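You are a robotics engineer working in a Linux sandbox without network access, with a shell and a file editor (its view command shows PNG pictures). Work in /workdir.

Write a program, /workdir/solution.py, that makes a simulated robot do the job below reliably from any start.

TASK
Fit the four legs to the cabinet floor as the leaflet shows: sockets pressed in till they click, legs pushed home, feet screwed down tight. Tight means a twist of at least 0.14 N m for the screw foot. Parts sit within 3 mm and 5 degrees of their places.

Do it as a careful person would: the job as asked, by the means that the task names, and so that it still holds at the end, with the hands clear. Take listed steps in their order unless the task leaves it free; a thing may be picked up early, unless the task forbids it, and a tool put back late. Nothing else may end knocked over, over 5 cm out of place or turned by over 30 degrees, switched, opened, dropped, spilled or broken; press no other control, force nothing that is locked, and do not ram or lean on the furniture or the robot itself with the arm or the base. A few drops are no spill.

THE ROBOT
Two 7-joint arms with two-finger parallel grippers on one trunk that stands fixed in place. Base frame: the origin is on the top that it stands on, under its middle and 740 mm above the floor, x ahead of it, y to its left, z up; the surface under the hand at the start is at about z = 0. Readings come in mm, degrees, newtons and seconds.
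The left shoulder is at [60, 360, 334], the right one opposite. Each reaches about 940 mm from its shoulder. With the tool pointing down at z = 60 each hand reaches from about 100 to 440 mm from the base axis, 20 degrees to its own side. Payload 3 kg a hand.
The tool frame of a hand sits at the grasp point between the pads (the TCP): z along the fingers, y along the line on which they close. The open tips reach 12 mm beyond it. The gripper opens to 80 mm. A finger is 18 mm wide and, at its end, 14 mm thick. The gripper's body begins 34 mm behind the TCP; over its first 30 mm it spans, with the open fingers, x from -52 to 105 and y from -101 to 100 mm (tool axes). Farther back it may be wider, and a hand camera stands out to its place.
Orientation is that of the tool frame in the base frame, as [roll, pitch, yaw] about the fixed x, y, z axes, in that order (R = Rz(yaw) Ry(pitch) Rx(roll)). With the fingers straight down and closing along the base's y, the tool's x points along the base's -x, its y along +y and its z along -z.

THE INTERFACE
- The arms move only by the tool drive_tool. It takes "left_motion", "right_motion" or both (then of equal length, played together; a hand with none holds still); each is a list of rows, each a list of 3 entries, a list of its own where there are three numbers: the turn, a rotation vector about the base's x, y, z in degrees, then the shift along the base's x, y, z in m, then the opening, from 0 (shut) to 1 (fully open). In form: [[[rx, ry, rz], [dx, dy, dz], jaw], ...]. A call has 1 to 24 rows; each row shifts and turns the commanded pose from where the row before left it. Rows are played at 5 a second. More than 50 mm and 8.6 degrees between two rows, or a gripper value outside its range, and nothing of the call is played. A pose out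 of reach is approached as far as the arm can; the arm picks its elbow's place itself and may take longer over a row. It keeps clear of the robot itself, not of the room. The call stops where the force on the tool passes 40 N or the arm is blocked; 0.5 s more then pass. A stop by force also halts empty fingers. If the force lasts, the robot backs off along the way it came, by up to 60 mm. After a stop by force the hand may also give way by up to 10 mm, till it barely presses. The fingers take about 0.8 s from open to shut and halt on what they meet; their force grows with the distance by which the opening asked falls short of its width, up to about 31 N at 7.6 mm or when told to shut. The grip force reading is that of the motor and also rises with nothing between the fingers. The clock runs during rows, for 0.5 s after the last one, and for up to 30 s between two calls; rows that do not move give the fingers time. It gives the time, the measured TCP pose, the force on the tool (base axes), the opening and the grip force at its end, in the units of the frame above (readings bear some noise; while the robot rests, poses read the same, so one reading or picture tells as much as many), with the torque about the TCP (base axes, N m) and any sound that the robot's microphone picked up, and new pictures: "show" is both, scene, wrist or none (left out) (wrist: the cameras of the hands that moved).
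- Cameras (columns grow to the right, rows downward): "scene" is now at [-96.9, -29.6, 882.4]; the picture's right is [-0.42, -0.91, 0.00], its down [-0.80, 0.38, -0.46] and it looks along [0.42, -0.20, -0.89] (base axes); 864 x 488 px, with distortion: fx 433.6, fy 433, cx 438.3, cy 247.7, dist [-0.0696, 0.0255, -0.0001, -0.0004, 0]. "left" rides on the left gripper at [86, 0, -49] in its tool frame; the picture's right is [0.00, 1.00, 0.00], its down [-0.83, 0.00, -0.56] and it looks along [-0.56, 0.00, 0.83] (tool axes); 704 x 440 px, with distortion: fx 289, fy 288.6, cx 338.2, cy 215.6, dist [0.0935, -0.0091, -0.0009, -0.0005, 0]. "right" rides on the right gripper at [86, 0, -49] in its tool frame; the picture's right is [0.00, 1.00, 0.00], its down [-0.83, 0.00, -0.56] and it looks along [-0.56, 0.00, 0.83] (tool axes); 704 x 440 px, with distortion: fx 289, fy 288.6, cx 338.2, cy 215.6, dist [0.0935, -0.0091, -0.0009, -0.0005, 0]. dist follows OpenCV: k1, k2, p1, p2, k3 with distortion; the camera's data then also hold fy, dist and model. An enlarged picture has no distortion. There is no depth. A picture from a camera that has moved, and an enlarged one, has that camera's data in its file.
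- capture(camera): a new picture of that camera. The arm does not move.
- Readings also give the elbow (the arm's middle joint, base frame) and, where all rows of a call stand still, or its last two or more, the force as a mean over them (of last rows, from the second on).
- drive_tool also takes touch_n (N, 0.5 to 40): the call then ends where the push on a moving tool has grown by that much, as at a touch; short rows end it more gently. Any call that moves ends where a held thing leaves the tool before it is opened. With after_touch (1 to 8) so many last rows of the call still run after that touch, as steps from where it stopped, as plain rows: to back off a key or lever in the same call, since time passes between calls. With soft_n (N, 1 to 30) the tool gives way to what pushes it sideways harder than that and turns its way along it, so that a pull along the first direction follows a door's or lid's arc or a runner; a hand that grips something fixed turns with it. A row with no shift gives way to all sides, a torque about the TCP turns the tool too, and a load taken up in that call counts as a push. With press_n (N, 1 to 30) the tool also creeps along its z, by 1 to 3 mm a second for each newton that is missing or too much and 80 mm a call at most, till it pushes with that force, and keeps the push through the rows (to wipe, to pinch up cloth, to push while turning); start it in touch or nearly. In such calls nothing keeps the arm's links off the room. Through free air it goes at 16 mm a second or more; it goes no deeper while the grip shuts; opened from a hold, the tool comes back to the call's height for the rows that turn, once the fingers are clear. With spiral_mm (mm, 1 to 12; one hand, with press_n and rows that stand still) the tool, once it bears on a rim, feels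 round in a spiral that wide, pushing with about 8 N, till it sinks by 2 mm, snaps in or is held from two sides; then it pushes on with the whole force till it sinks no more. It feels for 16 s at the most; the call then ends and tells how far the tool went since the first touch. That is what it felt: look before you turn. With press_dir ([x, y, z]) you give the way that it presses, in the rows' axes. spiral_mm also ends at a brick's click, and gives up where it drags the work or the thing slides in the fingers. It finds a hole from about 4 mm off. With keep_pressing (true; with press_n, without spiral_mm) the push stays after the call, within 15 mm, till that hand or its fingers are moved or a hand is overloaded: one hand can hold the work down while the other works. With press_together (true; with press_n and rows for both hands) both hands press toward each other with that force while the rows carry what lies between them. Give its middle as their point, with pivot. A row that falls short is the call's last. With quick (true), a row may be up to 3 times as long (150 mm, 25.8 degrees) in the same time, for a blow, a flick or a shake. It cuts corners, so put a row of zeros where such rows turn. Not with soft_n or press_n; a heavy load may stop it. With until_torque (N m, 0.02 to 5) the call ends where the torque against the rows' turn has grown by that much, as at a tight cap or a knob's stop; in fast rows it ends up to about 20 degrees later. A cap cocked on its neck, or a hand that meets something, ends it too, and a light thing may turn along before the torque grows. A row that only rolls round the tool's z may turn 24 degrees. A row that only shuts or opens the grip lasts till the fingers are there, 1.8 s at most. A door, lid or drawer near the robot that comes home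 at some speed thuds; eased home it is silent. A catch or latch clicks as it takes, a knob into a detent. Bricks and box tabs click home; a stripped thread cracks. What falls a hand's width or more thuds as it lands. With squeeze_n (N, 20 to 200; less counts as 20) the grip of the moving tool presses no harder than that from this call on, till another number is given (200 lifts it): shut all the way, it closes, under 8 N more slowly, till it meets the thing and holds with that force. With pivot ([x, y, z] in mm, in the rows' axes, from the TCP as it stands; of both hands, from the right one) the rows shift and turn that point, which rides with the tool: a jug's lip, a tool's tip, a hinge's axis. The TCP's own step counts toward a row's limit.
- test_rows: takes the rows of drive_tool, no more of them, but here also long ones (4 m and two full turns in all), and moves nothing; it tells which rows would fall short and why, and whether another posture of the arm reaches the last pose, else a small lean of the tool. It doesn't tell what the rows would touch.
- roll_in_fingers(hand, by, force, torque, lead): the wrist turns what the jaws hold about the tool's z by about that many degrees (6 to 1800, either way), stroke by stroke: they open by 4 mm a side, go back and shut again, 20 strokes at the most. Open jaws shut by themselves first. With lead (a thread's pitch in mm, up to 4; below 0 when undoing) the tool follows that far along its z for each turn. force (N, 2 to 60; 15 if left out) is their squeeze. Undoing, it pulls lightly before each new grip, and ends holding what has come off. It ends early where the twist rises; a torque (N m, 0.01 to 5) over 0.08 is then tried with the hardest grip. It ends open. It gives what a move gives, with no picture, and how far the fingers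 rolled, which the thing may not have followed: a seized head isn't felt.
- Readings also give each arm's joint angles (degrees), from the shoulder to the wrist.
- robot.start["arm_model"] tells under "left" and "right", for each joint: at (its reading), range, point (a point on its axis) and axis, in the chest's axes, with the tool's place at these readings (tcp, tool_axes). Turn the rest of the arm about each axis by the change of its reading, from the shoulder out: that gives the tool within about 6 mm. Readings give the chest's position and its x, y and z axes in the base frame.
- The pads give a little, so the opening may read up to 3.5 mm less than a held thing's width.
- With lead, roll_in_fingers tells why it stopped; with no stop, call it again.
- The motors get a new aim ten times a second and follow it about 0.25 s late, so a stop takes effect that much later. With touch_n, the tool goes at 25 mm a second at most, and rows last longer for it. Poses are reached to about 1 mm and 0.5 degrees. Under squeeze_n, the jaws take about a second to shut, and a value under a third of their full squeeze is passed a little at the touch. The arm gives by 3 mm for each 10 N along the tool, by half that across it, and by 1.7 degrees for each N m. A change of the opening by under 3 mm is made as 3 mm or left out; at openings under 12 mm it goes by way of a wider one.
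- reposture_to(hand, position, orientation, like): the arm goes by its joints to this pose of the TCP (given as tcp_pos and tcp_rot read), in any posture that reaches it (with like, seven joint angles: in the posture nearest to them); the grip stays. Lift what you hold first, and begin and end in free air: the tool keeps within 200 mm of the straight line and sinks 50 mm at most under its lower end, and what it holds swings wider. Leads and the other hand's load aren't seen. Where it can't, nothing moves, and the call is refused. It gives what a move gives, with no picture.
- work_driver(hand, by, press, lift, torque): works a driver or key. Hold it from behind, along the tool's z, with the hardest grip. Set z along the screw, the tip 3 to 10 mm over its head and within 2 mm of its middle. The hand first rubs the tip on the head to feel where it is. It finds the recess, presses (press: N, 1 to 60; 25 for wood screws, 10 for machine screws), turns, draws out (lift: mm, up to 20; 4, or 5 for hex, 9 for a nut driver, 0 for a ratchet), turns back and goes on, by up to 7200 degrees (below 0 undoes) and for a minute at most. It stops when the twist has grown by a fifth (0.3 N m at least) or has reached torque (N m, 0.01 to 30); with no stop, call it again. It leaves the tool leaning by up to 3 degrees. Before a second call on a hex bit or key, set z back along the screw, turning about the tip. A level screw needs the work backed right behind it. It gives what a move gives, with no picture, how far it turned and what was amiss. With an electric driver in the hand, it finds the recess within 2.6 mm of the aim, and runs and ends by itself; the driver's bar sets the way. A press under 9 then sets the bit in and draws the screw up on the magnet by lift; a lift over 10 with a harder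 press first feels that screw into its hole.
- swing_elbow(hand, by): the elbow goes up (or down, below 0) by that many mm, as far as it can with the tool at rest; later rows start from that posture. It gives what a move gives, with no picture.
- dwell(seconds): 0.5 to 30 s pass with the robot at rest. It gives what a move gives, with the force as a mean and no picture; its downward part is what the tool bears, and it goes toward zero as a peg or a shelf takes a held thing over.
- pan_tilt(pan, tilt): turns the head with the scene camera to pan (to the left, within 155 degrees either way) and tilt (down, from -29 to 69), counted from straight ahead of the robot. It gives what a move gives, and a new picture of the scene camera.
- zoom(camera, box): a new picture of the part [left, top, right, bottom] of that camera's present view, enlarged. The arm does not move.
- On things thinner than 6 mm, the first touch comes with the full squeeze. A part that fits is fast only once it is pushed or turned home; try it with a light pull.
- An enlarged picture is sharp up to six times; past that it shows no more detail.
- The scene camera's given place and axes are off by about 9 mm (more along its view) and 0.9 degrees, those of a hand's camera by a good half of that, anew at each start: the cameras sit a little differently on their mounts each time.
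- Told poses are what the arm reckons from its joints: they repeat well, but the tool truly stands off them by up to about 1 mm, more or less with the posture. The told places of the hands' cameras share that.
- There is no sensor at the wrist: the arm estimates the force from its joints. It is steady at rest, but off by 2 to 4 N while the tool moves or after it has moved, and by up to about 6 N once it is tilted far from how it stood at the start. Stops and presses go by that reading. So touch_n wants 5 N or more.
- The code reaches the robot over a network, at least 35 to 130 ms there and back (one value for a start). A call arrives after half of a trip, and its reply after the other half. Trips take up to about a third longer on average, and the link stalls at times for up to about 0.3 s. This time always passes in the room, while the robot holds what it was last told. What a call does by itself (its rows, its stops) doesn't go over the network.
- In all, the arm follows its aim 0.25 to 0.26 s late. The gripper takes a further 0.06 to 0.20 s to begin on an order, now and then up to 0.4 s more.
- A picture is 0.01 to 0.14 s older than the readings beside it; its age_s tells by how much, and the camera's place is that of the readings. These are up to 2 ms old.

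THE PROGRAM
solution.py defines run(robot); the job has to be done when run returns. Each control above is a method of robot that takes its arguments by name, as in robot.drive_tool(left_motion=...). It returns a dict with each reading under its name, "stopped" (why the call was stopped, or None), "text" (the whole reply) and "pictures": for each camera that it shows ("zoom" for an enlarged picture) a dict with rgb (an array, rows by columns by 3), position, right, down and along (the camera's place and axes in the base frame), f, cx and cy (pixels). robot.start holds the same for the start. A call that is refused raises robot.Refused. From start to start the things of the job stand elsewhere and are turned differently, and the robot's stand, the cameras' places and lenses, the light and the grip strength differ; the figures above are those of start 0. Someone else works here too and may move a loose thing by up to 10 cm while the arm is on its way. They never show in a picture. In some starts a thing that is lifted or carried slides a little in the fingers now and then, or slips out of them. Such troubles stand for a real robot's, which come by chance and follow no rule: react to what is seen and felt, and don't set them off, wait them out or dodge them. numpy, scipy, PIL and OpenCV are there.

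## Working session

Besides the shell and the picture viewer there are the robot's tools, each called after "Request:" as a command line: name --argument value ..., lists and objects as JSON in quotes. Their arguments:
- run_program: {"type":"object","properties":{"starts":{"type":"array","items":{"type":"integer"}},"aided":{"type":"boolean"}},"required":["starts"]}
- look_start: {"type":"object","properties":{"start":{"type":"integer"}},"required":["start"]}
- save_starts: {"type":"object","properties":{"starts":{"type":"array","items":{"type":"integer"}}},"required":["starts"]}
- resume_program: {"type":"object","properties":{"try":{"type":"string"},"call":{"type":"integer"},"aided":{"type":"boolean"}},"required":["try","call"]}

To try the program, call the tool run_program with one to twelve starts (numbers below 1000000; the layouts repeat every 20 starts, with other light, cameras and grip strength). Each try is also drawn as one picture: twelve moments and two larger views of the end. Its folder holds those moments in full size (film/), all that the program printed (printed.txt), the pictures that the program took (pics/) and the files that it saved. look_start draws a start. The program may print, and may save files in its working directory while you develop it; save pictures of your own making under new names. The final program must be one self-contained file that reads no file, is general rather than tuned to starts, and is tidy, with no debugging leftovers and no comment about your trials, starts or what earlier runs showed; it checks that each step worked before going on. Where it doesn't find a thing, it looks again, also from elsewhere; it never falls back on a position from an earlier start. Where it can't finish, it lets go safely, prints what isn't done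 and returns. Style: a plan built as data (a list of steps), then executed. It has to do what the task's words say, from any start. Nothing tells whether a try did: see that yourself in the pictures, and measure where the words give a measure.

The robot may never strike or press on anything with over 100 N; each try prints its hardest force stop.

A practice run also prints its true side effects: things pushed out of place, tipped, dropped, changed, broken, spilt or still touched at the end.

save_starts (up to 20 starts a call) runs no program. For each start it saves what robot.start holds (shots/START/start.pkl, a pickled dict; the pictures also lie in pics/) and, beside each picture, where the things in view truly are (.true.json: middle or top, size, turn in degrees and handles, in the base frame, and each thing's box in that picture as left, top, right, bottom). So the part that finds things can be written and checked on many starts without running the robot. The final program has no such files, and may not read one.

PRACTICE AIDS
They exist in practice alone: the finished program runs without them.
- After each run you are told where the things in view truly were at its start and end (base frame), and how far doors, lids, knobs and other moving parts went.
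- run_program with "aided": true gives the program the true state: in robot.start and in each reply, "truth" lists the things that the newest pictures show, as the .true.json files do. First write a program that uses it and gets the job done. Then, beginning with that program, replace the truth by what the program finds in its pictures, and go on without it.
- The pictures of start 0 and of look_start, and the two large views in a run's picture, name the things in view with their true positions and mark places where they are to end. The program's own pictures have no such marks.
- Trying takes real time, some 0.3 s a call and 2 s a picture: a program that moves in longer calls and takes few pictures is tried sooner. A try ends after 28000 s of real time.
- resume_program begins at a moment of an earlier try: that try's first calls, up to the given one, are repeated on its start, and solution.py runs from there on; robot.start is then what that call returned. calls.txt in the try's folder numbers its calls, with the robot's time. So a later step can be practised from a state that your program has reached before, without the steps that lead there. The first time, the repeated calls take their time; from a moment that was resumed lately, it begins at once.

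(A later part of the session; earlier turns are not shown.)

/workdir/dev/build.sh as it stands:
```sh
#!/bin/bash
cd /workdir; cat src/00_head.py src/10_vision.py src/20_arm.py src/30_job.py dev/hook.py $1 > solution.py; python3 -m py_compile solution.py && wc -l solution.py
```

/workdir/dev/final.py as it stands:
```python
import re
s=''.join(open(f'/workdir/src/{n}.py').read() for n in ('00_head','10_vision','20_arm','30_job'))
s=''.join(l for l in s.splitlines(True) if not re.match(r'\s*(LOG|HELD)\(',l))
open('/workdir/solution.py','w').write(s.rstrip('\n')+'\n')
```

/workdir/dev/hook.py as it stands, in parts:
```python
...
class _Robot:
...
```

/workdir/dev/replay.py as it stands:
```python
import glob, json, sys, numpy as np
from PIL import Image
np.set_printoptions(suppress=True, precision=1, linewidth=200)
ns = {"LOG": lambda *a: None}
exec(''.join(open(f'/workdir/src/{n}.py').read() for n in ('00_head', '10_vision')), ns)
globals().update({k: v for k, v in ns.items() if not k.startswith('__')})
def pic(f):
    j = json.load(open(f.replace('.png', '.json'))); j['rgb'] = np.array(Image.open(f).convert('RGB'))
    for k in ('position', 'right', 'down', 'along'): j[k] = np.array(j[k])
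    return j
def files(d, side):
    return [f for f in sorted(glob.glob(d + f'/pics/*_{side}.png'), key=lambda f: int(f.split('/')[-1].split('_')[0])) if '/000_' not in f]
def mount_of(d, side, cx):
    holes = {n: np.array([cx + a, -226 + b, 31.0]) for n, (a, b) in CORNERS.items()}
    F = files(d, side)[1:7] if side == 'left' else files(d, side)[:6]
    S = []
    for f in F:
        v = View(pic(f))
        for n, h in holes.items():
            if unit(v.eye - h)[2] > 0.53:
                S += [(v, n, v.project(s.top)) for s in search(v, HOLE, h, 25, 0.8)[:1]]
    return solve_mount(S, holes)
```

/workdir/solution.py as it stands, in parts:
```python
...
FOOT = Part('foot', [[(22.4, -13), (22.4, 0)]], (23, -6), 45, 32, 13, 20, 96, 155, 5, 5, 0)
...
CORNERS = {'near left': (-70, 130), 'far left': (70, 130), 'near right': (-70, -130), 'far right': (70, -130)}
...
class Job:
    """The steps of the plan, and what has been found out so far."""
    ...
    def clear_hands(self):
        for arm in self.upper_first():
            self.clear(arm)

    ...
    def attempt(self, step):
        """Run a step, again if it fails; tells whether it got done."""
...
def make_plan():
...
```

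Request:
run_program --starts '[76,77,78,79,80,81,82,83,84,85,86,87]'

```text
start 76: the program ran to its end; ended at 1005 s after 622 calls; force stops 0; side effects: none; picture: runs/033_start76/film.png
truly, at the start (base frame, mm): cabinet leg middle [426.0, 124.0, 62.0], turned -90.0 degrees; cabinet leg middle [426.0, 29.0, 62.0], turned -90.0 degrees; cabinet leg middle [426.0, -481.0, 62.0], turned -90.0 degrees; cabinet leg middle [426.0, -576.0, 62.0], turned -90.0 degrees; leg socket middle [216.0, 124.0, 44.0], turned -90.0 degrees; screw foot middle [321.0, 124.0, 35.0], turned -90.0 degrees; leg socket middle [216.0, 29.0, 44.0], turned -90.0 degrees; screw foot middle [321.0, 29.0, 35.0], turned -90.0 degrees; screw foot middle [321.0, -481.0, 35.0], turned -90.0 degrees; screw foot middle [321.0, -576.0, 35.0], turned -90.0 degrees; carton leaflet middle [626.0, -55.0, 133.0], turned 90.0 degrees; legs leaflet middle [601.0, -562.0, 133.0], turned -87.0 degrees; cabinet floor middle [321.0, -226.0, 22.0], turned -90.0 degrees; legs kit board middle [321.0, -226.0, 18.0], turned -90.0 degrees; parts carton front top flap middle [836.0, -140.0, 2.0], turned to 0.0 degrees (shut 90.0, open 0.0); parts carton left top flap middle [840.0, -175.0, 9.0], turned to 0.0 degrees (shut 90.0, open 0.0)
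truly, at the end (base frame, mm): cabinet leg middle [253.0, -97.0, 75.0], turned 0.0 degrees; cabinet leg middle [253.0, -357.0, 75.0], turned 114.0 degrees; cabinet leg middle [393.0, -97.0, 75.0], turned 92.0 degrees; cabinet leg middle [393.0, -357.0, 75.0], turned 67.0 degrees; leg socket middle [253.0, -97.0, 39.0], turned -101.0 degrees; screw foot middle [253.0, -97.0, 111.0], turned 7.0 degrees; leg socket middle [253.0, -357.0, 39.0], turned -161.0 degrees; screw foot middle [253.0, -357.0, 111.0], turned 119.0 degrees; leg socket middle [393.0, -97.0, 39.0], turned 46.0 degrees; screw foot middle [393.0, -97.0, 111.0], turned 98.0 degrees; leg socket middle [393.0, -357.0, 39.0], turned -37.0 degrees; screw foot middle [393.0, -357.0, 111.0], turned 75.0 degrees; legs leaflet middle [601.0, -562.0, 133.0], turned -87.0 degrees
truly, parts that move: parts carton front top flap turns from 90 (shut) to 0 (open) degrees: 0 at the start, 0 to 0 on the way, 0 at the end; parts carton left top flap turns from 90 (shut) to 0 (open) degrees: 0 at the start, 0 to 0 on the way, 0 at the end; parts carton back top flap turns from 90 (shut) to 0 (open) degrees: 0 at the start, 0 to 0 on the way, 0 at the end
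All four legs are fitted and their feet are tight.

start 77: the program ran to its end; ended at 990 s after 613 calls; force stops 0; side effects: none; picture: runs/033_start77/film.png
truly, at the start (base frame, mm): cabinet leg middle [426.0, 124.0, 62.0], turned -90.0 degrees; cabinet leg middle [426.0, 29.0, 62.0], turned -90.0 degrees; cabinet leg middle [426.0, -481.0, 62.0], turned -90.0 degrees; cabinet leg middle [426.0, -576.0, 62.0], turned -90.0 degrees; leg socket middle [216.0, 124.0, 44.0], turned -90.0 degrees; screw foot middle [321.0, 124.0, 35.0], turned -90.0 degrees; leg socket middle [216.0, 29.0, 44.0], turned -90.0 degrees; screw foot middle [321.0, 29.0, 35.0], turned -90.0 degrees; screw foot middle [321.0, -481.0, 35.0], turned -90.0 degrees; leg socket middle [216.0, -576.0, 44.0], turned -90.0 degrees; screw foot middle [321.0, -576.0, 35.0], turned -90.0 degrees; carton leaflet middle [626.0, -55.0, 133.0], turned 90.0 degrees; legs leaflet middle [585.0, -570.0, 133.0], turned -90.0 degrees; cabinet floor middle [321.0, -226.0, 22.0], turned -90.0 degrees; legs kit board middle [321.0, -226.0, 18.0], turned -90.0 degrees
truly, at the end (base frame, mm): cabinet leg middle [252.0, -96.0, 75.0], turned -4.0 degrees; cabinet leg middle [252.0, -356.0, 75.0], turned -63.0 degrees; cabinet leg middle [392.0, -95.0, 75.0], turned 86.0 degrees; cabinet leg middle [393.0, -355.0, 75.0], turned 65.0 degrees; leg socket middle [252.0, -95.0, 39.0], turned -109.0 degrees; screw foot middle [252.0, -96.0, 111.0], turned 5.0 degrees; leg socket middle [252.0, -355.0, 39.0], turned -160.0 degrees; screw foot middle [252.0, -356.0, 111.0], turned -55.0 degrees; leg socket middle [392.0, -95.0, 39.0], turned 52.0 degrees; screw foot middle [392.0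, -95.0, 111.0], turned 93.0 degrees; leg socket middle [392.0, -355.0, 39.0], turned -36.0 degrees; screw foot middle [393.0, -355.0, 111.0], turned 73.0 degrees; legs leaflet middle [585.0, -570.0, 133.0], turned -90.0 degrees
truly, parts that move: parts carton back top flap turns from 90 (shut) to 0 (open) degrees: 0 at the start, 0 to 0 on the way, 0 at the end
All four legs are fitted and their feet are tight.

start 78: the program ran to its end; ended at 994 s after 608 calls; force stops 0; side effects: none; picture: runs/033_start78/film.png
truly, at the start (base frame, mm): cabinet leg middle [426.0, 124.0, 62.0], turned -90.0 degrees; cabinet leg middle [426.0, 29.0, 62.0], turned -90.0 degrees; cabinet leg middle [426.0, -481.0, 62.0], turned -90.0 degrees; cabinet leg middle [426.0, -576.0, 62.0], turned -90.0 degrees; leg socket middle [216.0, 124.0, 44.0], turned -90.0 degrees; screw foot middle [321.0, 124.0, 35.0], turned -90.0 degrees; leg socket middle [216.0, 29.0, 44.0], turned -90.0 degrees; screw foot middle [321.0, 29.0, 35.0], turned -90.0 degrees; screw foot middle [321.0, -481.0, 35.0], turned -90.0 degrees; leg socket middle [216.0, -576.0, 44.0], turned -90.0 degrees; screw foot middle [321.0, -576.0, 35.0], turned -90.0 degrees; legs leaflet middle [585.0, -570.0, 133.0], turned -90.0 degrees; carton leaflet middle [626.0, -55.0, 133.0], turned 90.0 degrees; cabinet floor middle [321.0, -226.0, 22.0], turned -90.0 degrees; legs kit board middle [321.0, -226.0, 18.0], turned -90.0 degrees; label feeder middle [784.0, -405.0, 38.0], turned 90.0 degrees
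truly, at the end (base frame, mm): cabinet leg middle [253.0, -97.0, 75.0], turned 2.0 degrees; cabinet leg middle [253.0, -357.0, 75.0], turned -58.0 degrees; cabinet leg middle [392.0, -97.0, 75.0], turned 89.0 degrees; cabinet leg middle [392.0, -357.0, 75.0], turned 68.0 degrees; leg socket middle [252.0, -97.0, 39.0], turned -102.0 degrees; screw foot middle [253.0, -97.0, 111.0], turned 11.0 degrees; leg socket middle [252.0, -357.0, 39.0], turned -162.0 degrees; screw foot middle [253.0, -357.0, 111.0], turned -49.0 degrees; leg socket middle [392.0, -97.0, 39.0], turned 46.0 degrees; screw foot middle [392.0, -97.0, 111.0], turned 95.0 degrees; leg socket middle [392.0, -357.0, 39.0], turned -39.0 degrees; screw foot middle [392.0, -357.0, 111.0], turned 78.0 degrees; legs leaflet middle [585.0, -570.0, 133.0], turned -90.0 degrees
truly, parts that move: parts carton back top flap turns from 90 (shut) to 0 (open) degrees: 0 at the start, 0 to 0 on the way, 0 at the end
All four legs are fitted and their feet are tight.

start 79: the program ran to its end; ended at 964 s after 609 calls; force stops 0; side effects: none; picture: runs/033_start79/film.png
truly, at the start (base frame, mm): cabinet leg middle [426.0, 124.0, 62.0], turned -90.0 degrees; cabinet leg middle [426.0, 29.0, 62.0], turned -90.0 degrees; cabinet leg middle [426.0, -481.0, 62.0], turned -90.0 degrees; cabinet leg middle [426.0, -576.0, 62.0], turned -90.0 degrees; leg socket middle [216.0, 124.0, 44.0], turned -90.0 degrees; screw foot middle [321.0, 124.0, 35.0], turned -90.0 degrees; leg socket middle [216.0, 29.0, 44.0], turned -90.0 degrees; screw foot middle [321.0, 29.0, 35.0], turned -90.0 degrees; leg socket middle [216.0, -481.0, 44.0], turned -90.0 degrees; screw foot middle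 [321.0, -481.0, 35.0], turned -90.0 degrees; leg socket middle [216.0, -576.0, 44.0], turned -90.0 degrees; screw foot middle [321.0, -576.0, 35.0], turned -90.0 degrees; carton leaflet middle [626.0, -55.0, 133.0], turned 90.0 degrees; cabinet floor middle [321.0, -226.0, 22.0], turned -90.0 degrees; legs kit board middle [321.0, -226.0, 18.0], turned -90.0 degrees; legs leaflet middle [585.0, -570.0, 133.0], turned -90.0 degrees
truly, at the end (base frame, mm): cabinet leg middle [251.0, -96.0, 75.0], turned -2.0 degrees; cabinet leg middle [251.0, -357.0, 75.0], turned -62.0 degrees; cabinet leg middle [392.0, -97.0, 75.0], turned 89.0 degrees; cabinet leg middle [391.0, -357.0, 75.0], turned 67.0 degrees; leg socket middle [251.0, -97.0, 39.0], turned -102.0 degrees; screw foot middle [251.0, -96.0, 111.0], turned 8.0 degrees; leg socket middle [252.0, -357.0, 39.0], turned -160.0 degrees; screw foot middle [251.0, -357.0, 111.0], turned -54.0 degrees; leg socket middle [391.0, -97.0, 39.0], turned 48.0 degrees; screw foot middle [392.0, -97.0, 111.0], turned 94.0 degrees; leg socket middle [392.0, -357.0, 39.0], turned -40.0 degrees; screw foot middle [391.0, -357.0, 111.0], turned 80.0 degrees; legs leaflet middle [585.0, -570.0, 133.0], turned -90.0 degrees
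truly, parts that move: parts carton back top flap turns from 90 (shut) to 0 (open) degrees: 0 at the start, 0 to 0 on the way, 0 at the end
All four legs are fitted and their feet are tight.

start 80: the program ran to its end; ended at 984 s after 619 calls; force stops 0; side effects: none; picture: runs/033_start80/film.png
truly, at the start (base frame, mm): cabinet leg middle [426.0, 124.0, 62.0], turned -90.0 degrees; cabinet leg middle [426.0, 29.0, 62.0], turned -90.0 degrees; cabinet leg middle [426.0, -481.0, 62.0], turned -90.0 degrees; cabinet leg middle [426.0, -576.0, 62.0], turned -90.0 degrees; leg socket middle [216.0, 124.0, 44.0], turned -90.0 degrees; screw foot middle [321.0, 124.0, 35.0], turned -90.0 degrees; leg socket middle [216.0, 29.0, 44.0], turned -90.0 degrees; screw foot middle [321.0, 29.0, 35.0], turned -90.0 degrees; screw foot middle [321.0, -481.0, 35.0], turned -90.0 degrees; screw foot middle [321.0, -576.0, 35.0], turned -90.0 degrees; carton leaflet middle [626.0, -55.0, 133.0], turned 90.0 degrees; legs leaflet middle [589.0, -570.0, 133.0], turned -90.0 degrees; cabinet floor middle [321.0, -226.0, 22.0], turned -90.0 degrees; legs kit board middle [321.0, -226.0, 18.0], turned -90.0 degrees; parts carton front top flap middle [836.0, -140.0, 2.0], turned to 0.0 degrees (shut 90.0, open 0.0); parts carton back top flap middle [836.0, 30.0, 12.0], turned to 0.0 degrees (shut 90.0, open 0.0)
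truly, at the end (base frame, mm): cabinet leg middle [252.0, -97.0, 75.0], turned 0.0 degrees; cabinet leg middle [253.0, -357.0, 75.0], turned -61.0 degrees; cabinet leg middle [393.0, -97.0, 75.0], turned 94.0 degrees; cabinet leg middle [393.0, -357.0, 75.0], turned 65.0 degrees; leg socket middle [253.0, -97.0, 39.0], turned -101.0 degrees; screw foot middle [252.0, -97.0, 111.0], turned 11.0 degrees; leg socket middle [253.0, -357.0, 39.0], turned -161.0 degrees; screw foot middle [253.0, -357.0, 111.0], turned -52.0 degrees; leg socket middle [393.0, -97.0, 39.0], turned 46.0 degrees; screw foot middle [393.0, -97.0, 111.0], turned 100.0 degrees; leg socket middle [393.0, -357.0, 39.0], turned -36.0 degrees; screw foot middle [393.0, -357.0, 111.0], turned 75.0 degrees; legs leaflet middle [589.0, -570.0, 133.0], turned -90.0 degrees
truly, parts that move: parts carton front top flap turns from 90 (shut) to 0 (open) degrees: 0 at the start, 0 to 0 on the way, 0 at the end; parts carton back top flap turns from 90 (shut) to 0 (open) degrees: 0 at the start, 0 to 0 on the way, 0 at the end
All four legs are fitted and their feet are tight.

start 81: the program ran to its end; ended at 1102 s after 691 calls; force stops 0; side effects: none; picture: runs/033_start81/film.png
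truly, at the start (base frame, mm): cabinet leg middle [476.0, 124.0, 62.0], turned -90.0 degrees; cabinet leg middle [476.0, 29.0, 62.0], turned -90.0 degrees; cabinet leg middle [476.0, -481.0, 62.0], turned -90.0 degrees; cabinet leg middle [476.0, -576.0, 62.0], turned -90.0 degrees; leg socket middle [266.0, 124.0, 44.0], turned -90.0 degrees; screw foot middle [371.0, 124.0, 35.0], turned -90.0 degrees; leg socket middle [266.0, 29.0, 44.0], turned -90.0 degrees; screw foot middle [371.0, 29.0, 35.0], turned -90.0 degrees; leg socket middle [266.0, -481.0, 44.0], turned -90.0 degrees; screw foot middle [371.0, -481.0, 35.0], turned -90.0 degrees; leg socket middle [266.0, -576.0, 44.0], turned -90.0 degrees; screw foot middle [371.0, -576.0, 35.0], turned -90.0 degrees; carton leaflet middle [676.0, -55.0, 133.0], turned 90.0 degrees; cabinet floor middle [371.0, -226.0, 22.0], turned -90.0 degrees; legs kit board middle [371.0, -226.0, 18.0], turned -90.0 degrees; legs leaflet middle [649.0, -567.0, 133.0], turned -88.0 degrees
truly, at the end (base frame, mm): cabinet leg middle [300.0, -357.0, 75.0], turned -98.0 degrees; cabinet leg middle [300.0, -97.0, 75.0], turned 10.0 degrees; cabinet leg middle [440.0, -357.0, 75.0], turned 50.0 degrees; cabinet leg middle [440.0, -97.0, 75.0], turned 98.0 degrees; leg socket middle [300.0, -97.0, 39.0], turned -107.0 degrees; screw foot middle [300.0, -97.0, 111.0], turned 9.0 degrees; leg socket middle [300.0, -357.0, 39.0], turned -105.0 degrees; screw foot middle [300.0, -357.0, 111.0], turned -3.0 degrees; leg socket middle [440.0, -97.0, 39.0], turned 48.0 degrees; screw foot middle [440.0, -97.0, 111.0], turned 92.0 degrees; leg socket middle [440.0, -357.0, 39.0], turned -44.0 degrees; screw foot middle [440.0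, -357.0, 111.0], turned 77.0 degrees
truly, parts that move: parts carton back top flap turns from 90 (shut) to 0 (open) degrees: 0 at the start, 0 to 0 on the way, 0 at the end; parts carton right top flap turns from 90 (shut) to 0 (open) degrees: -0 at the start, -0 to -0 on the way, -0 at the end
Trying to push home the near left leg: the left arm was stopped: stopped in row 4 (left hand): the held thing left the tool; the commanded pose is now the measured one.
All four legs are fitted and their feet are tight.

start 82: the program ran to its end; ended at 970 s after 614 calls; force stops 0; side effects: none; picture: runs/033_start82/film.png
truly, at the start (base frame, mm): cabinet leg middle [426.0, 124.0, 62.0], turned -90.0 degrees; cabinet leg middle [426.0, 29.0, 62.0], turned -90.0 degrees; cabinet leg middle [426.0, -481.0, 62.0], turned -90.0 degrees; cabinet leg middle [426.0, -576.0, 62.0], turned -90.0 degrees; leg socket middle [216.0, 124.0, 44.0], turned -90.0 degrees; screw foot middle [321.0, 124.0, 35.0], turned -90.0 degrees; leg socket middle [216.0, 29.0, 44.0], turned -90.0 degrees; screw foot middle [321.0, 29.0, 35.0], turned -90.0 degrees; leg socket middle [216.0, -481.0, 44.0], turned -90.0 degrees; screw foot middle [321.0, -481.0, 35.0], turned -90.0 degrees; leg socket middle [216.0, -576.0, 44.0], turned -90.0 degrees; screw foot middle [321.0, -576.0, 35.0], turned -90.0 degrees; carton leaflet middle [626.0, -55.0, 133.0], turned 90.0 degrees; legs leaflet middle [597.0, -532.0, 133.0], turned -91.0 degrees; parts carton back top flap middle [836.0, 30.0, 12.0], turned to 0.0 degrees (shut 90.0, open 0.0); parts carton front top flap middle [836.0, -140.0, 2.0], turned to 0.0 degrees (shut 90.0, open 0.0)
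truly, at the end (base frame, mm): cabinet leg middle [251.0, -97.0, 75.0], turned 4.0 degrees; cabinet leg middle [249.0, -357.0, 75.0], turned -139.0 degrees; cabinet leg middle [390.0, -97.0, 75.0], turned 91.0 degrees; cabinet leg middle [390.0, -357.0, 75.0], turned 66.0 degrees; leg socket middle [250.0, -97.0, 39.0], turned -103.0 degrees; screw foot middle [251.0, -97.0, 111.0], turned 13.0 degrees; leg socket middle [250.0, -357.0, 39.0], turned -161.0 degrees; screw foot middle [249.0, -357.0, 112.0], turned -130.0 degrees; leg socket middle [390.0, -97.0, 39.0], turned 47.0 degrees; screw foot middle [390.0, -97.0, 111.0], turned 98.0 degrees; leg socket middle [390.0, -357.0, 39.0], turned -37.0 degrees; screw foot middle [390.0, -357.0, 111.0], turned 75.0 degrees; legs leaflet middle [597.0, -532.0, 133.0], turned -91.0 degrees
truly, parts that move: parts carton back top flap turns from 90 (shut) to 0 (open) degrees: 0 at the start, 0 to 0 on the way, 0 at the end; parts carton front top flap turns from 90 (shut) to 0 (open) degrees: 0 at the start, 0 to 0 on the way, 0 at the end
All four legs are fitted and their feet are tight.

start 83: the program ran to its end; ended at 976 s after 612 calls; force stops 0; side effects: none; picture: runs/033_start83/film.png
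truly, at the start (base frame, mm): cabinet leg middle [426.0, 124.0, 62.0], turned -90.0 degrees; cabinet leg middle [426.0, 29.0, 62.0], turned -90.0 degrees; cabinet leg middle [426.0, -481.0, 62.0], turned -90.0 degrees; cabinet leg middle [426.0, -576.0, 62.0], turned -90.0 degrees; leg socket middle [216.0, 124.0, 44.0], turned -90.0 degrees; screw foot middle [321.0, 124.0, 35.0], turned -90.0 degrees; leg socket middle [216.0, 29.0, 44.0], turned -90.0 degrees; screw foot middle [321.0, 29.0, 35.0], turned -90.0 degrees; screw foot middle [321.0, -481.0, 35.0], turned -90.0 degrees; screw foot middle [321.0, -576.0, 35.0], turned -90.0 degrees; carton leaflet middle [626.0, -55.0, 133.0], turned 90.0 degrees; legs leaflet middle [604.0, -526.0, 133.0], turned -90.0 degrees; cabinet floor middle [321.0, -226.0, 22.0], turned -90.0 degrees; legs kit board middle [321.0, -226.0, 18.0], turned -90.0 degrees; parts carton back top flap middle [836.0, 30.0, 12.0], turned to 0.0 degrees (shut 90.0, open 0.0); parts carton left top flap middle [840.0, -175.0, 9.0], turned to 0.0 degrees (shut 90.0, open 0.0)
truly, at the end (base frame, mm): cabinet leg middle [252.0, -97.0, 75.0], turned -2.0 degrees; cabinet leg middle [251.0, -357.0, 75.0], turned -50.0 degrees; cabinet leg middle [392.0, -97.0, 75.0], turned 90.0 degrees; cabinet leg middle [392.0, -357.0, 75.0], turned 70.0 degrees; leg socket middle [252.0, -97.0, 39.0], turned -101.0 degrees; screw foot middle [252.0, -97.0, 111.0], turned 8.0 degrees; leg socket middle [252.0, -357.0, 39.0], turned -161.0 degrees; screw foot middle [250.0, -357.0, 112.0], turned -42.0 degrees; leg socket middle [392.0, -97.0, 39.0], turned 45.0 degrees; screw foot middle [392.0, -97.0, 111.0], turned 96.0 degrees; leg socket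 middle [392.0, -357.0, 39.0], turned -36.0 degrees; screw foot middle [392.0, -357.0, 111.0], turned 78.0 degrees; legs leaflet middle [604.0, -526.0, 133.0], turned -90.0 degrees
truly, parts that move: parts carton back top flap turns from 90 (shut) to 0 (open) degrees: 0 at the start, 0 to 0 on the way, 0 at the end; parts carton left top flap turns from 90 (shut) to 0 (open) degrees: 0 at the start, 0 to 0 on the way, 0 at the end
All four legs are fitted and their feet are tight.

start 84: the program ran to its end; ended at 1021 s after 594 calls; force stops 0; side effects: none; picture: runs/033_start84/film.png
truly, at the start (base frame, mm): cabinet leg middle [476.0, 124.0, 62.0], turned -90.0 degrees; cabinet leg middle [476.0, 29.0, 62.0], turned -90.0 degrees; cabinet leg middle [476.0, -481.0, 62.0], turned -90.0 degrees; cabinet leg middle [476.0, -576.0, 62.0], turned -90.0 degrees; leg socket middle [266.0, 124.0, 44.0], turned -90.0 degrees; screw foot middle [371.0, 124.0, 35.0], turned -90.0 degrees; leg socket middle [266.0, 29.0, 44.0], turned -90.0 degrees; screw foot middle [371.0, 29.0, 35.0], turned -90.0 degrees; leg socket middle [266.0, -481.0, 44.0], turned -90.0 degrees; screw foot middle [371.0, -481.0, 35.0], turned -90.0 degrees; leg socket middle [266.0, -576.0, 44.0], turned -90.0 degrees; screw foot middle [371.0, -576.0, 35.0], turned -90.0 degrees; carton leaflet middle [676.0, -55.0, 133.0], turned 90.0 degrees; legs leaflet middle [657.0, -557.0, 133.0], turned -88.0 degrees; cabinet floor middle [371.0, -226.0, 22.0], turned -90.0 degrees; legs kit board middle [371.0, -226.0, 18.0], turned -90.0 degrees
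truly, at the end (base frame, mm): cabinet leg middle [304.0, -95.0, 75.0], turned 3.0 degrees; cabinet leg middle [304.0, -355.0, 75.0], turned 0.0 degrees; cabinet leg middle [444.0, -95.0, 75.0], turned 85.0 degrees; cabinet leg middle [444.0, -355.0, 75.0], turned 58.0 degrees; leg socket middle [304.0, -95.0, 39.0], turned -106.0 degrees; screw foot middle [304.0, -95.0, 111.0], turned 11.0 degrees; leg socket middle [304.0, -355.0, 39.0], turned -104.0 degrees; screw foot middle [304.0, -355.0, 111.0], turned 7.0 degrees; leg socket middle [444.0, -95.0, 39.0], turned 34.0 degrees; screw foot middle [444.0, -95.0, 111.0], turned 92.0 degrees; leg socket middle [444.0, -355.0, 39.0], turned -44.0 degrees; screw foot middle [444.0, -355.0, 111.0], turned 70.0 degrees
truly, parts that move: parts carton back top flap turns from 90 (shut) to 0 (open) degrees: 0 at the start, 0 to 0 on the way, 0 at the end
All four legs are fitted and their feet are tight.

start 85: the program ran to its end; ended at 1040 s after 621 calls; force stops 0; side effects: none; picture: runs/033_start85/film.png
truly, at the start (base frame, mm): cabinet leg middle [426.0, 124.0, 62.0], turned -90.0 degrees; cabinet leg middle [426.0, 29.0, 62.0], turned -90.0 degrees; cabinet leg middle [426.0, -481.0, 62.0], turned -90.0 degrees; cabinet leg middle [426.0, -576.0, 62.0], turned -90.0 degrees; leg socket middle [216.0, 124.0, 44.0], turned -90.0 degrees; screw foot middle [321.0, 124.0, 35.0], turned -90.0 degrees; leg socket middle [216.0, 29.0, 44.0], turned -90.0 degrees; screw foot middle [321.0, 29.0, 35.0], turned -90.0 degrees; screw foot middle [321.0, -481.0, 35.0], turned -90.0 degrees; screw foot middle [321.0, -576.0, 35.0], turned -90.0 degrees; carton leaflet middle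 [626.0, -55.0, 133.0], turned 90.0 degrees; legs leaflet middle [613.0, -551.0, 133.0], turned -90.0 degrees; parts carton back top flap middle [836.0, 30.0, 12.0], turned to 0.0 degrees (shut 90.0, open 0.0); parts carton front top flap middle [836.0, -140.0, 2.0], turned to 0.0 degrees (shut 90.0, open 0.0); cabinet floor middle [321.0, -226.0, 22.0], turned -90.0 degrees; parts carton left top flap middle [840.0, -175.0, 9.0], turned to 0.0 degrees (shut 90.0, open 0.0)
truly, at the end (base frame, mm): cabinet leg middle [252.0, -97.0, 75.0], turned 0.0 degrees; cabinet leg middle [251.0, -357.0, 75.0], turned -47.0 degrees; cabinet leg middle [391.0, -97.0, 75.0], turned 90.0 degrees; cabinet leg middle [392.0, -357.0, 75.0], turned 66.0 degrees; leg socket middle [251.0, -97.0, 39.0], turned -102.0 degrees; screw foot middle [252.0, -97.0, 111.0], turned 0.0 degrees; leg socket middle [252.0, -357.0, 39.0], turned -161.0 degrees; screw foot middle [251.0, -357.0, 111.0], turned -39.0 degrees; leg socket middle [391.0, -97.0, 39.0], turned 47.0 degrees; screw foot middle [391.0, -97.0, 111.0], turned 96.0 degrees; leg socket middle [392.0, -357.0, 39.0], turned -36.0 degrees; screw foot middle [392.0, -357.0, 111.0], turned 75.0 degrees; legs leaflet middle [613.0, -551.0, 133.0], turned -90.0 degrees
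truly, parts that move: parts carton back top flap turns from 90 (shut) to 0 (open) degrees: 0 at the start, 0 to 0 on the way, 0 at the end; parts carton front top flap turns from 90 (shut) to 0 (open) degrees: 0 at the start, 0 to 0 on the way, 0 at the end; parts carton left top flap turns from 90 (shut) to 0 (open) degrees: 0 at the start, 0 to 0 on the way, 0 at the end
Trying to push home the near left leg: the left arm was stopped: stopped in row 4 (left hand): the held thing left the tool; the commanded pose is now the measured one.
All four legs are fitted and their feet are tight.

start 86: the program ran to its end; ended at 964 s after 605 calls; force stops 0; side effects: none; picture: runs/033_start86/film.png
truly, at the start (base frame, mm): cabinet leg middle [476.0, 124.0, 62.0], turned -90.0 degrees; cabinet leg middle [476.0, 29.0, 62.0], turned -90.0 degrees; cabinet leg middle [476.0, -481.0, 62.0], turned -90.0 degrees; cabinet leg middle [476.0, -576.0, 62.0], turned -90.0 degrees; leg socket middle [266.0, 124.0, 44.0], turned -90.0 degrees; screw foot middle [371.0, 124.0, 35.0], turned -90.0 degrees; leg socket middle [266.0, 29.0, 44.0], turned -90.0 degrees; screw foot middle [371.0, 29.0, 35.0], turned -90.0 degrees; leg socket middle [266.0, -481.0, 44.0], turned -90.0 degrees; screw foot middle [371.0, -481.0, 35.0], turned -90.0 degrees; leg socket middle [266.0, -576.0, 44.0], turned -90.0 degrees; screw foot middle [371.0, -576.0, 35.0], turned -90.0 degrees; carton leaflet middle [676.0, -55.0, 133.0], turned 90.0 degrees; cabinet floor middle [371.0, -226.0, 22.0], turned -90.0 degrees; legs kit board middle [371.0, -226.0, 18.0], turned -90.0 degrees; legs leaflet middle [649.0, -568.0, 133.0], turned -87.0 degrees
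truly, at the end (base frame, mm): cabinet leg middle [301.0, -97.0, 75.0], turned -1.0 degrees; cabinet leg middle [303.0, -357.0, 75.0], turned 6.0 degrees; cabinet leg middle [441.0, -96.0, 75.0], turned 60.0 degrees; cabinet leg middle [442.0, -356.0, 75.0], turned 61.0 degrees; leg socket middle [301.0, -97.0, 39.0], turned -105.0 degrees; screw foot middle [301.0, -97.0, 111.0], turned 6.0 degrees; leg socket middle [302.0, -357.0, 39.0], turned -105.0 degrees; screw foot middle [303.0, -357.0, 111.0], turned 16.0 degrees; leg socket middle [441.0, -97.0, 39.0], turned 34.0 degrees; screw foot middle [441.0, -96.0, 111.0], turned 65.0 degrees; leg socket middle [442.0, -357.0, 39.0], turned -44.0 degrees; screw foot middle [442.0, -356.0, 111.0], turned 68.0 degrees
truly, parts that move: parts carton back top flap turns from 90 (shut) to 0 (open) degrees: 0 at the start, 0 to 0 on the way, 0 at the end
All four legs are fitted and their feet are tight.

start 87: the program ran to its end; ended at 992 s after 615 calls; force stops 0; side effects: none; picture: runs/033_start87/film.png
truly, at the start (base frame, mm): cabinet leg middle [426.0, 124.0, 62.0], turned -90.0 degrees; cabinet leg middle [426.0, 29.0, 62.0], turned -90.0 degrees; cabinet leg middle [426.0, -481.0, 62.0], turned -90.0 degrees; cabinet leg middle [426.0, -576.0, 62.0], turned -90.0 degrees; leg socket middle [216.0, 124.0, 44.0], turned -90.0 degrees; screw foot middle [321.0, 124.0, 35.0], turned -90.0 degrees; leg socket middle [216.0, 29.0, 44.0], turned -90.0 degrees; screw foot middle [321.0, 29.0, 35.0], turned -90.0 degrees; screw foot middle [321.0, -481.0, 35.0], turned -90.0 degrees; screw foot middle [321.0, -576.0, 35.0], turned -90.0 degrees; carton leaflet middle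 [626.0, -55.0, 133.0], turned 90.0 degrees; legs leaflet middle [594.0, -523.0, 133.0], turned -90.0 degrees; parts carton back top flap middle [836.0, 30.0, 12.0], turned to 0.0 degrees (shut 90.0, open 0.0); parts carton front top flap middle [836.0, -140.0, 2.0], turned to 0.0 degrees (shut 90.0, open 0.0); cabinet floor middle [321.0, -226.0, 22.0], turned -90.0 degrees; parts carton left top flap middle [840.0, -175.0, 9.0], turned to 0.0 degrees (shut 90.0, open 0.0)
truly, at the end (base frame, mm): cabinet leg middle [253.0, -97.0, 75.0], turned 0.0 degrees; cabinet leg middle [252.0, -357.0, 75.0], turned -62.0 degrees; cabinet leg middle [393.0, -97.0, 75.0], turned 85.0 degrees; cabinet leg middle [393.0, -357.0, 75.0], turned 66.0 degrees; leg socket middle [253.0, -97.0, 39.0], turned -101.0 degrees; screw foot middle [253.0, -97.0, 111.0], turned 9.0 degrees; leg socket middle [253.0, -357.0, 39.0], turned -161.0 degrees; screw foot middle [252.0, -357.0, 111.0], turned -53.0 degrees; leg socket middle [393.0, -97.0, 39.0], turned 46.0 degrees; screw foot middle [393.0, -97.0, 111.0], turned 91.0 degrees; leg socket middle [393.0, -357.0, 39.0], turned -36.0 degrees; screw foot middle [393.0, -357.0, 111.0], turned 74.0 degrees; legs leaflet middle [594.0, -523.0, 133.0], turned -90.0 degrees
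truly, parts that move: parts carton back top flap turns from 90 (shut) to 0 (open) degrees: 0 at the start, 0 to 0 on the way, 0 at the end; parts carton front top flap turns from 90 (shut) to 0 (open) degrees: 0 at the start, 0 to 0 on the way, 0 at the end; parts carton left top flap turns from 90 (shut) to 0 (open) degrees: 0 at the start, 0 to 0 on the way, 0 at the end
All four legs are fitted and their feet are tight.
```

View /workdir/runs/033_start81/film.png

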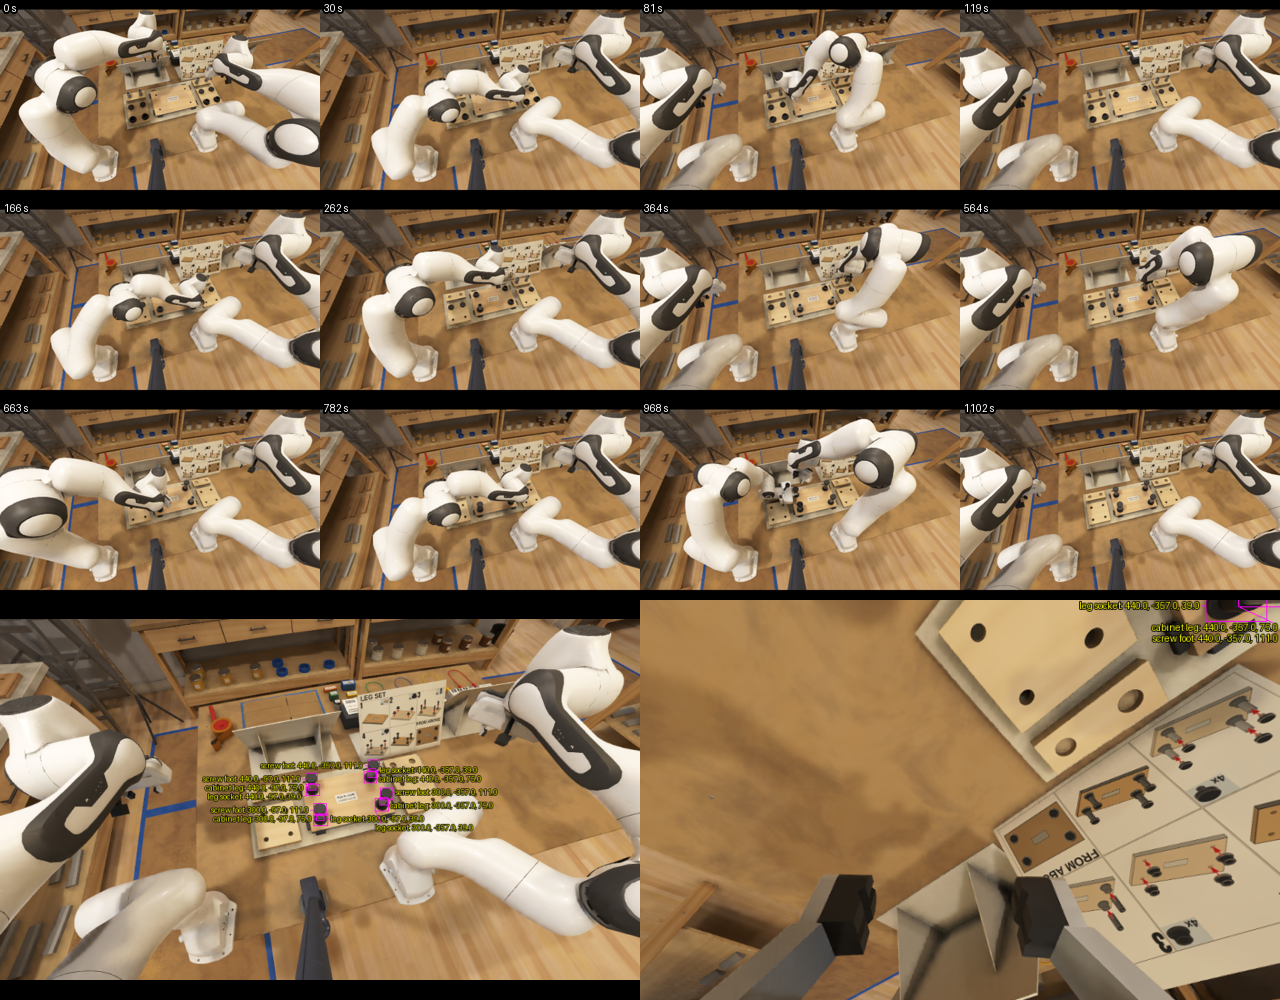

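```bash
cd /workdir && cp solution.py dev/solution_v033.py && tail -1 runs/033_start81/calls.txt && cd dev && python3 - <<'EOF' > e14.py
from replay import *
d='/workdir/runs/033_start81'
m={s:mount_of(d,s,371)[0].round(2).tolist() for s in ('left','right')}
print(f'''

def run(robot):
    global _LOG, _R
    _LOG = open('log.txt', 'w'); _R = _Robot(robot)
    job = Job(_R)
    for side, m in {m}.items(): job.arms[side].mount = np.array(m)
    job.holes = {{n: np.array([370 + a, -227 + b, 31.0]) for n, (a, b) in CORNERS.items()}}
    job.uppermost = dict.fromkeys(CORNERS, FOOT)
    twist = job.twist_foot
    def shown(*a):
        t = twist(*a); print('   twist', round(float(t), 2)); return t
    job.twist_foot = shown
    for step in make_plan()[-8:-4]:
        print(step.title); job.attempt(step)
    job.clear_hands()
''')
EOF
cd .. && bash dev/build.sh dev/e14.py
```

```text
691 1102.1 s reposture_to
1019 solution.py
```

Request:
resume_program --try "033_start81" --call 691 --aided true

```text
start 81: the program ran to its end; ended at 1263 s after 111 calls; force stops 0; side effects: none; picture: runs/034_start81/film.png
truly, at the start (base frame, mm): cabinet leg middle [476.0, 124.0, 62.0], turned -90.0 degrees; cabinet leg middle [476.0, 29.0, 62.0], turned -90.0 degrees; cabinet leg middle [476.0, -481.0, 62.0], turned -90.0 degrees; cabinet leg middle [476.0, -576.0, 62.0], turned -90.0 degrees; leg socket middle [266.0, 124.0, 44.0], turned -90.0 degrees; screw foot middle [371.0, 124.0, 35.0], turned -90.0 degrees; leg socket middle [266.0, 29.0, 44.0], turned -90.0 degrees; screw foot middle [371.0, 29.0, 35.0], turned -90.0 degrees; leg socket middle [266.0, -481.0, 44.0], turned -90.0 degrees; screw foot middle [371.0, -481.0, 35.0], turned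 -90.0 degrees; leg socket middle [266.0, -576.0, 44.0], turned -90.0 degrees; screw foot middle [371.0, -576.0, 35.0], turned -90.0 degrees; carton leaflet middle [676.0, -55.0, 133.0], turned 90.0 degrees; cabinet floor middle [371.0, -226.0, 22.0], turned -90.0 degrees; legs kit board middle [371.0, -226.0, 18.0], turned -90.0 degrees; legs leaflet middle [649.0, -567.0, 133.0], turned -88.0 degrees
truly, at the end (base frame, mm): cabinet leg middle [299.0, -357.0, 75.0], turned -99.0 degrees; cabinet leg middle [299.0, -97.0, 75.0], turned 8.0 degrees; cabinet leg middle [440.0, -357.0, 75.0], turned 43.0 degrees; cabinet leg middle [440.0, -97.0, 75.0], turned 95.0 degrees; leg socket middle [300.0, -97.0, 39.0], turned -107.0 degrees; screw foot middle [299.0, -97.0, 111.0], turned 7.0 degrees; leg socket middle [300.0, -357.0, 39.0], turned -105.0 degrees; screw foot middle [299.0, -357.0, 111.0], turned -3.0 degrees; leg socket middle [440.0, -97.0, 39.0], turned 48.0 degrees; screw foot middle [440.0, -97.0, 111.0], turned 89.0 degrees; leg socket middle [440.0, -357.0, 39.0], turned -44.0 degrees; screw foot middle [440.0, -357.0, 111.0], turned 69.0 degrees
truly, parts that move: parts carton back top flap turns from 90 (shut) to 0 (open) degrees: 0 at the start, 0 to 0 on the way, 0 at the end
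tighten the near left foot
   twist 0.36
   twist 0.47
tighten the far left foot
   twist 0.47
   twist 0.56
tighten the near right foot
   twist 0.56
   twist 0.47
tighten the far right foot
   twist 0.43
   twist 0.4
```

```bash
cd /workdir && python3 dev/final.py && cmp solution.py dev/solution_v033.py && echo SAME; wc -l solution.py; python3 -m py_compile solution.py && echo compiled; grep -nE "truth|LOG|HELD|open\(|pickle|imwrite|\.save\(|start [0-9]|trial" solution.py; head -60 solution.py; tail -80 solution.py
```

```text
SAME
944 solution.py
compiled
"""Fit four legs to a cabinet floor: press in the sockets, push the legs home, screw the feet tight.

Lengths are in mm, angles in degrees, places in the robot's base frame.
"""
from collections import namedtuple
from contextlib import suppress
from itertools import permutations

import cv2
import numpy as np
from scipy.optimize import least_squares
from scipy.spatial.transform import Rotation as Rot

# ---------------------------------------------------------------- the kit
# shape: groups of (radius, height over the top) rings whose hull is an outline in a picture
# spot: (radius, height over the top) of the dark spot by which the part is first noticed
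# stored, fitted, carried: heights over the cabinet floor of the top (of the TCP when carried)
# grip: depth of the fingertips under the top; entry, home: how deep it goes in without and with its push
Part = namedtuple('Part', 'name shape spot width length grip stored fitted carried entry home push')
HOLE = Part('hole', [[(7.3, 0)]], (7.3, 0), *[0] * 9)
SOCKET = Part('socket', [[(26.5, -26), (26.5, -21), (20, 0)]], (25, -16), 40, 37, 18.5, 31, 26, 120, 2.5, 11, 30)
LEG = Part('leg', [[(14, 0)], [(10.2, 0)]], (9.5, 0), 28, 75, 26, 68, 81, 157, 20, 20, 25)
FOOT = Part('foot', [[(22.4, -13), (22.4, 0)]], (23, -6), 45, 32, 13, 20, 96, 155, 5, 5, 0)
FALLEN = LEG._replace(shape=[[(14, 37.5), (14, -37.5)]])     # a leg on its side: its middle stands for its top
PARTS = (SOCKET, LEG, FOOT)
BENEATH = {'socket': HOLE, 'leg': SOCKET, 'foot': LEG}
CORNERS = {'near left': (-70, 130), 'far left': (70, 130), 'near right': (-70, -130), 'far right': (70, -130)}
FLOOR_THICKNESS = 31.0                       # the cabinet floor together with the board under it
THREAD_PITCH, THREAD_LENGTH = 2.0, 12.5
FIRM_TWIST, AIMED_TWIST = 0.25, 0.42         # N m: the 0.14 asked for, plus what the arms may misjudge

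# ---------------------------------------------------------------- the robot
UP = np.array([0.0, 0.0, 1.0])
ATTEMPTS = 3
STROKE = 264.0                               # the wrist's turn in one grip
EASY_ROLL = 48.0                             # the middle of that turn; it keeps a hand's width off the other arm
FITTED_BY = {'left': ('near left', 'near right'), 'right': ('far left', 'far right')}
TIP_REACH, FINGER_HALF_WIDTH = 12.0, 9.0
WRIST, WRIST_REACH = np.array([88.0, 0.0, -207.0]), (228.0, 695.0)
CAMERA_PLACE, CAMERA_AXIS = np.array([86.0, 0.0, -49.0]), np.array([-0.563, 0.0, 0.826])
PRESS_GIVE = 0.39                            # mm a newton by which a press leaves the aim beyond the tool
PARKING = {'left': ([350.0, 380.0, 360.0], 0, [-5, -50, 0, 157, 0, 73, -4]),
           'right': ([280.0, -640.0, 380.0], -45, [25, -73, -51, 141, -49, 99, 40])}
# To tighten, the corner's own arm holds the leg with its fingers level on this heading ...
HEADINGS = {'near left': -105, 'far left': -95, 'near right': 100, 'far right': 90}
# ... in this posture; the other hand is turned by this much against it, in a posture that keeps the arms apart.
TIGHTENING = {'left': ([41, 8, -5, 148, 106, 79, 22], 225, [33, -25, 5, 160, 30, 45, -110]),
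              'right': ([0, 14, -43, 145, 41, 109, 8], 160, [38, 42, 38, 92, -23, 35, -20])}

Sighting = namedtuple('Sighting', 'part top axis share')


class Failed(Exception):
    """A step did not work."""


class OutOfReach(Failed):
    """A move could not be made, and nothing has moved."""


        self.set_down(self.spot(45, 0) + 17 * UP, tool_turn(heading(ahead)))

    def stand_up(self, arm, place):
        """Take the laid-out leg near its top, and stand it on the floor with the hand almost level."""
        leg, views = self.find_fallen(arm, [self.spot(45, 0)], 210)
        upward = toward_bore(views, leg)
        self.pick_fallen(arm, [leg.top + 17 * upward], tool_turn(heading(-upward), -15))
        turn = tool_turn(80, 75)
        arm.park()
        arm.reposture(place + 210 * UP, turn, TIGHTENING[arm.side][0])
        self.set_down(place + 54 * UP - 5 * turn.apply(UP), turn)
        self.clear(arm)

    # ------------------------------------------------------------ when a step fails

    def withdraw(self):
        """Let go of all but a carried part, and bring the hands out of the work, the upper one first."""
        if self.held and not self.held.arm.grips(self.held.part):
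            self.held = None
        if not self.held:
            self.stock = {side: {part.name: [] for part in PARTS} for side in self.arms}
        for arm in self.upper_first():
            with suppress(Failed):
                if self.held and self.held.arm is arm:
                    arm.rise(self.level(175))
                elif not arm.parked:
                    arm.set_jaws(np.clip(arm.read('width') + 16, 44, 80))
                    if arm.pos[2] < self.level(150):
                        arm.back_off(55)
                    self.clear(arm)

    def attempt(self, step):
        """Run a step, again if it fails; tells whether it got done."""
        for attempts_left in reversed(range(ATTEMPTS)):
            try:
                step.action(self, *step.arguments)
                return True
            except Failed as trouble:
                print(f'Trying to {step.title}: {trouble}.')
                self.withdraw()
            if self.held and (self.held.part is FALLEN or not attempts_left):
                with suppress(Failed):
                    self.set_down(*self.held.origin)
                self.held = None
                self.withdraw()
        return False


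# ---------------------------------------------------------------- the plan

Step = namedtuple('Step', 'title corner action arguments')   # all depends on a step that has no corner


def make_plan():
    plan = [Step('clear the view', None, Job.clear_view, ()),
            Step('find the cabinet floor', None, Job.find_floor, ()),
            Step('feel the height of the floor', None, Job.feel_floor, ('left',))]
    plan += [Step(f'calibrate the {side} camera', None, Job.calibrate, (side,)) for side in ('left', 'right')]
    for part, verb, sides in ((SOCKET, 'press in', ('right', 'left')), (LEG, 'push home', ('left', 'right')),
                              (FOOT, 'set on', ('right', 'left'))):
        for side, corner in ((side, corner) for side in sides for corner in FITTED_BY[side]):
            plan.append(Step(f'{verb} the {corner} {part.name}', corner, Job.fit_part, (side, part, corner)))
            if part is FOOT:
                plan.append(Step(f'screw down the {corner} foot', corner, Job.run_down, (side, corner)))
    plan += [Step(f'tighten the {corner} foot', corner, Job.tighten, (corner.split()[1], corner)) for corner in CORNERS]
    plan += [Step(f'check the {corner} leg', corner, Job.inspect, (side, corner))
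             for side in ('left', 'right') for corner in FITTED_BY[side]]
    return plan


def run(robot):
    job, given_up = Job(robot), set()
    for step in make_plan():
        if given_up & {None, step.corner} or not job.attempt(step):
            given_up.add(step.corner)
            print(f'Not done: {step.title}.')
    if not job.attempt(Step('bring the hands clear', None, Job.clear_hands, ())):
        print('Not done: bring the hands clear.')
    elif not given_up:
        print('All four legs are fitted and their feet are tight.')
```

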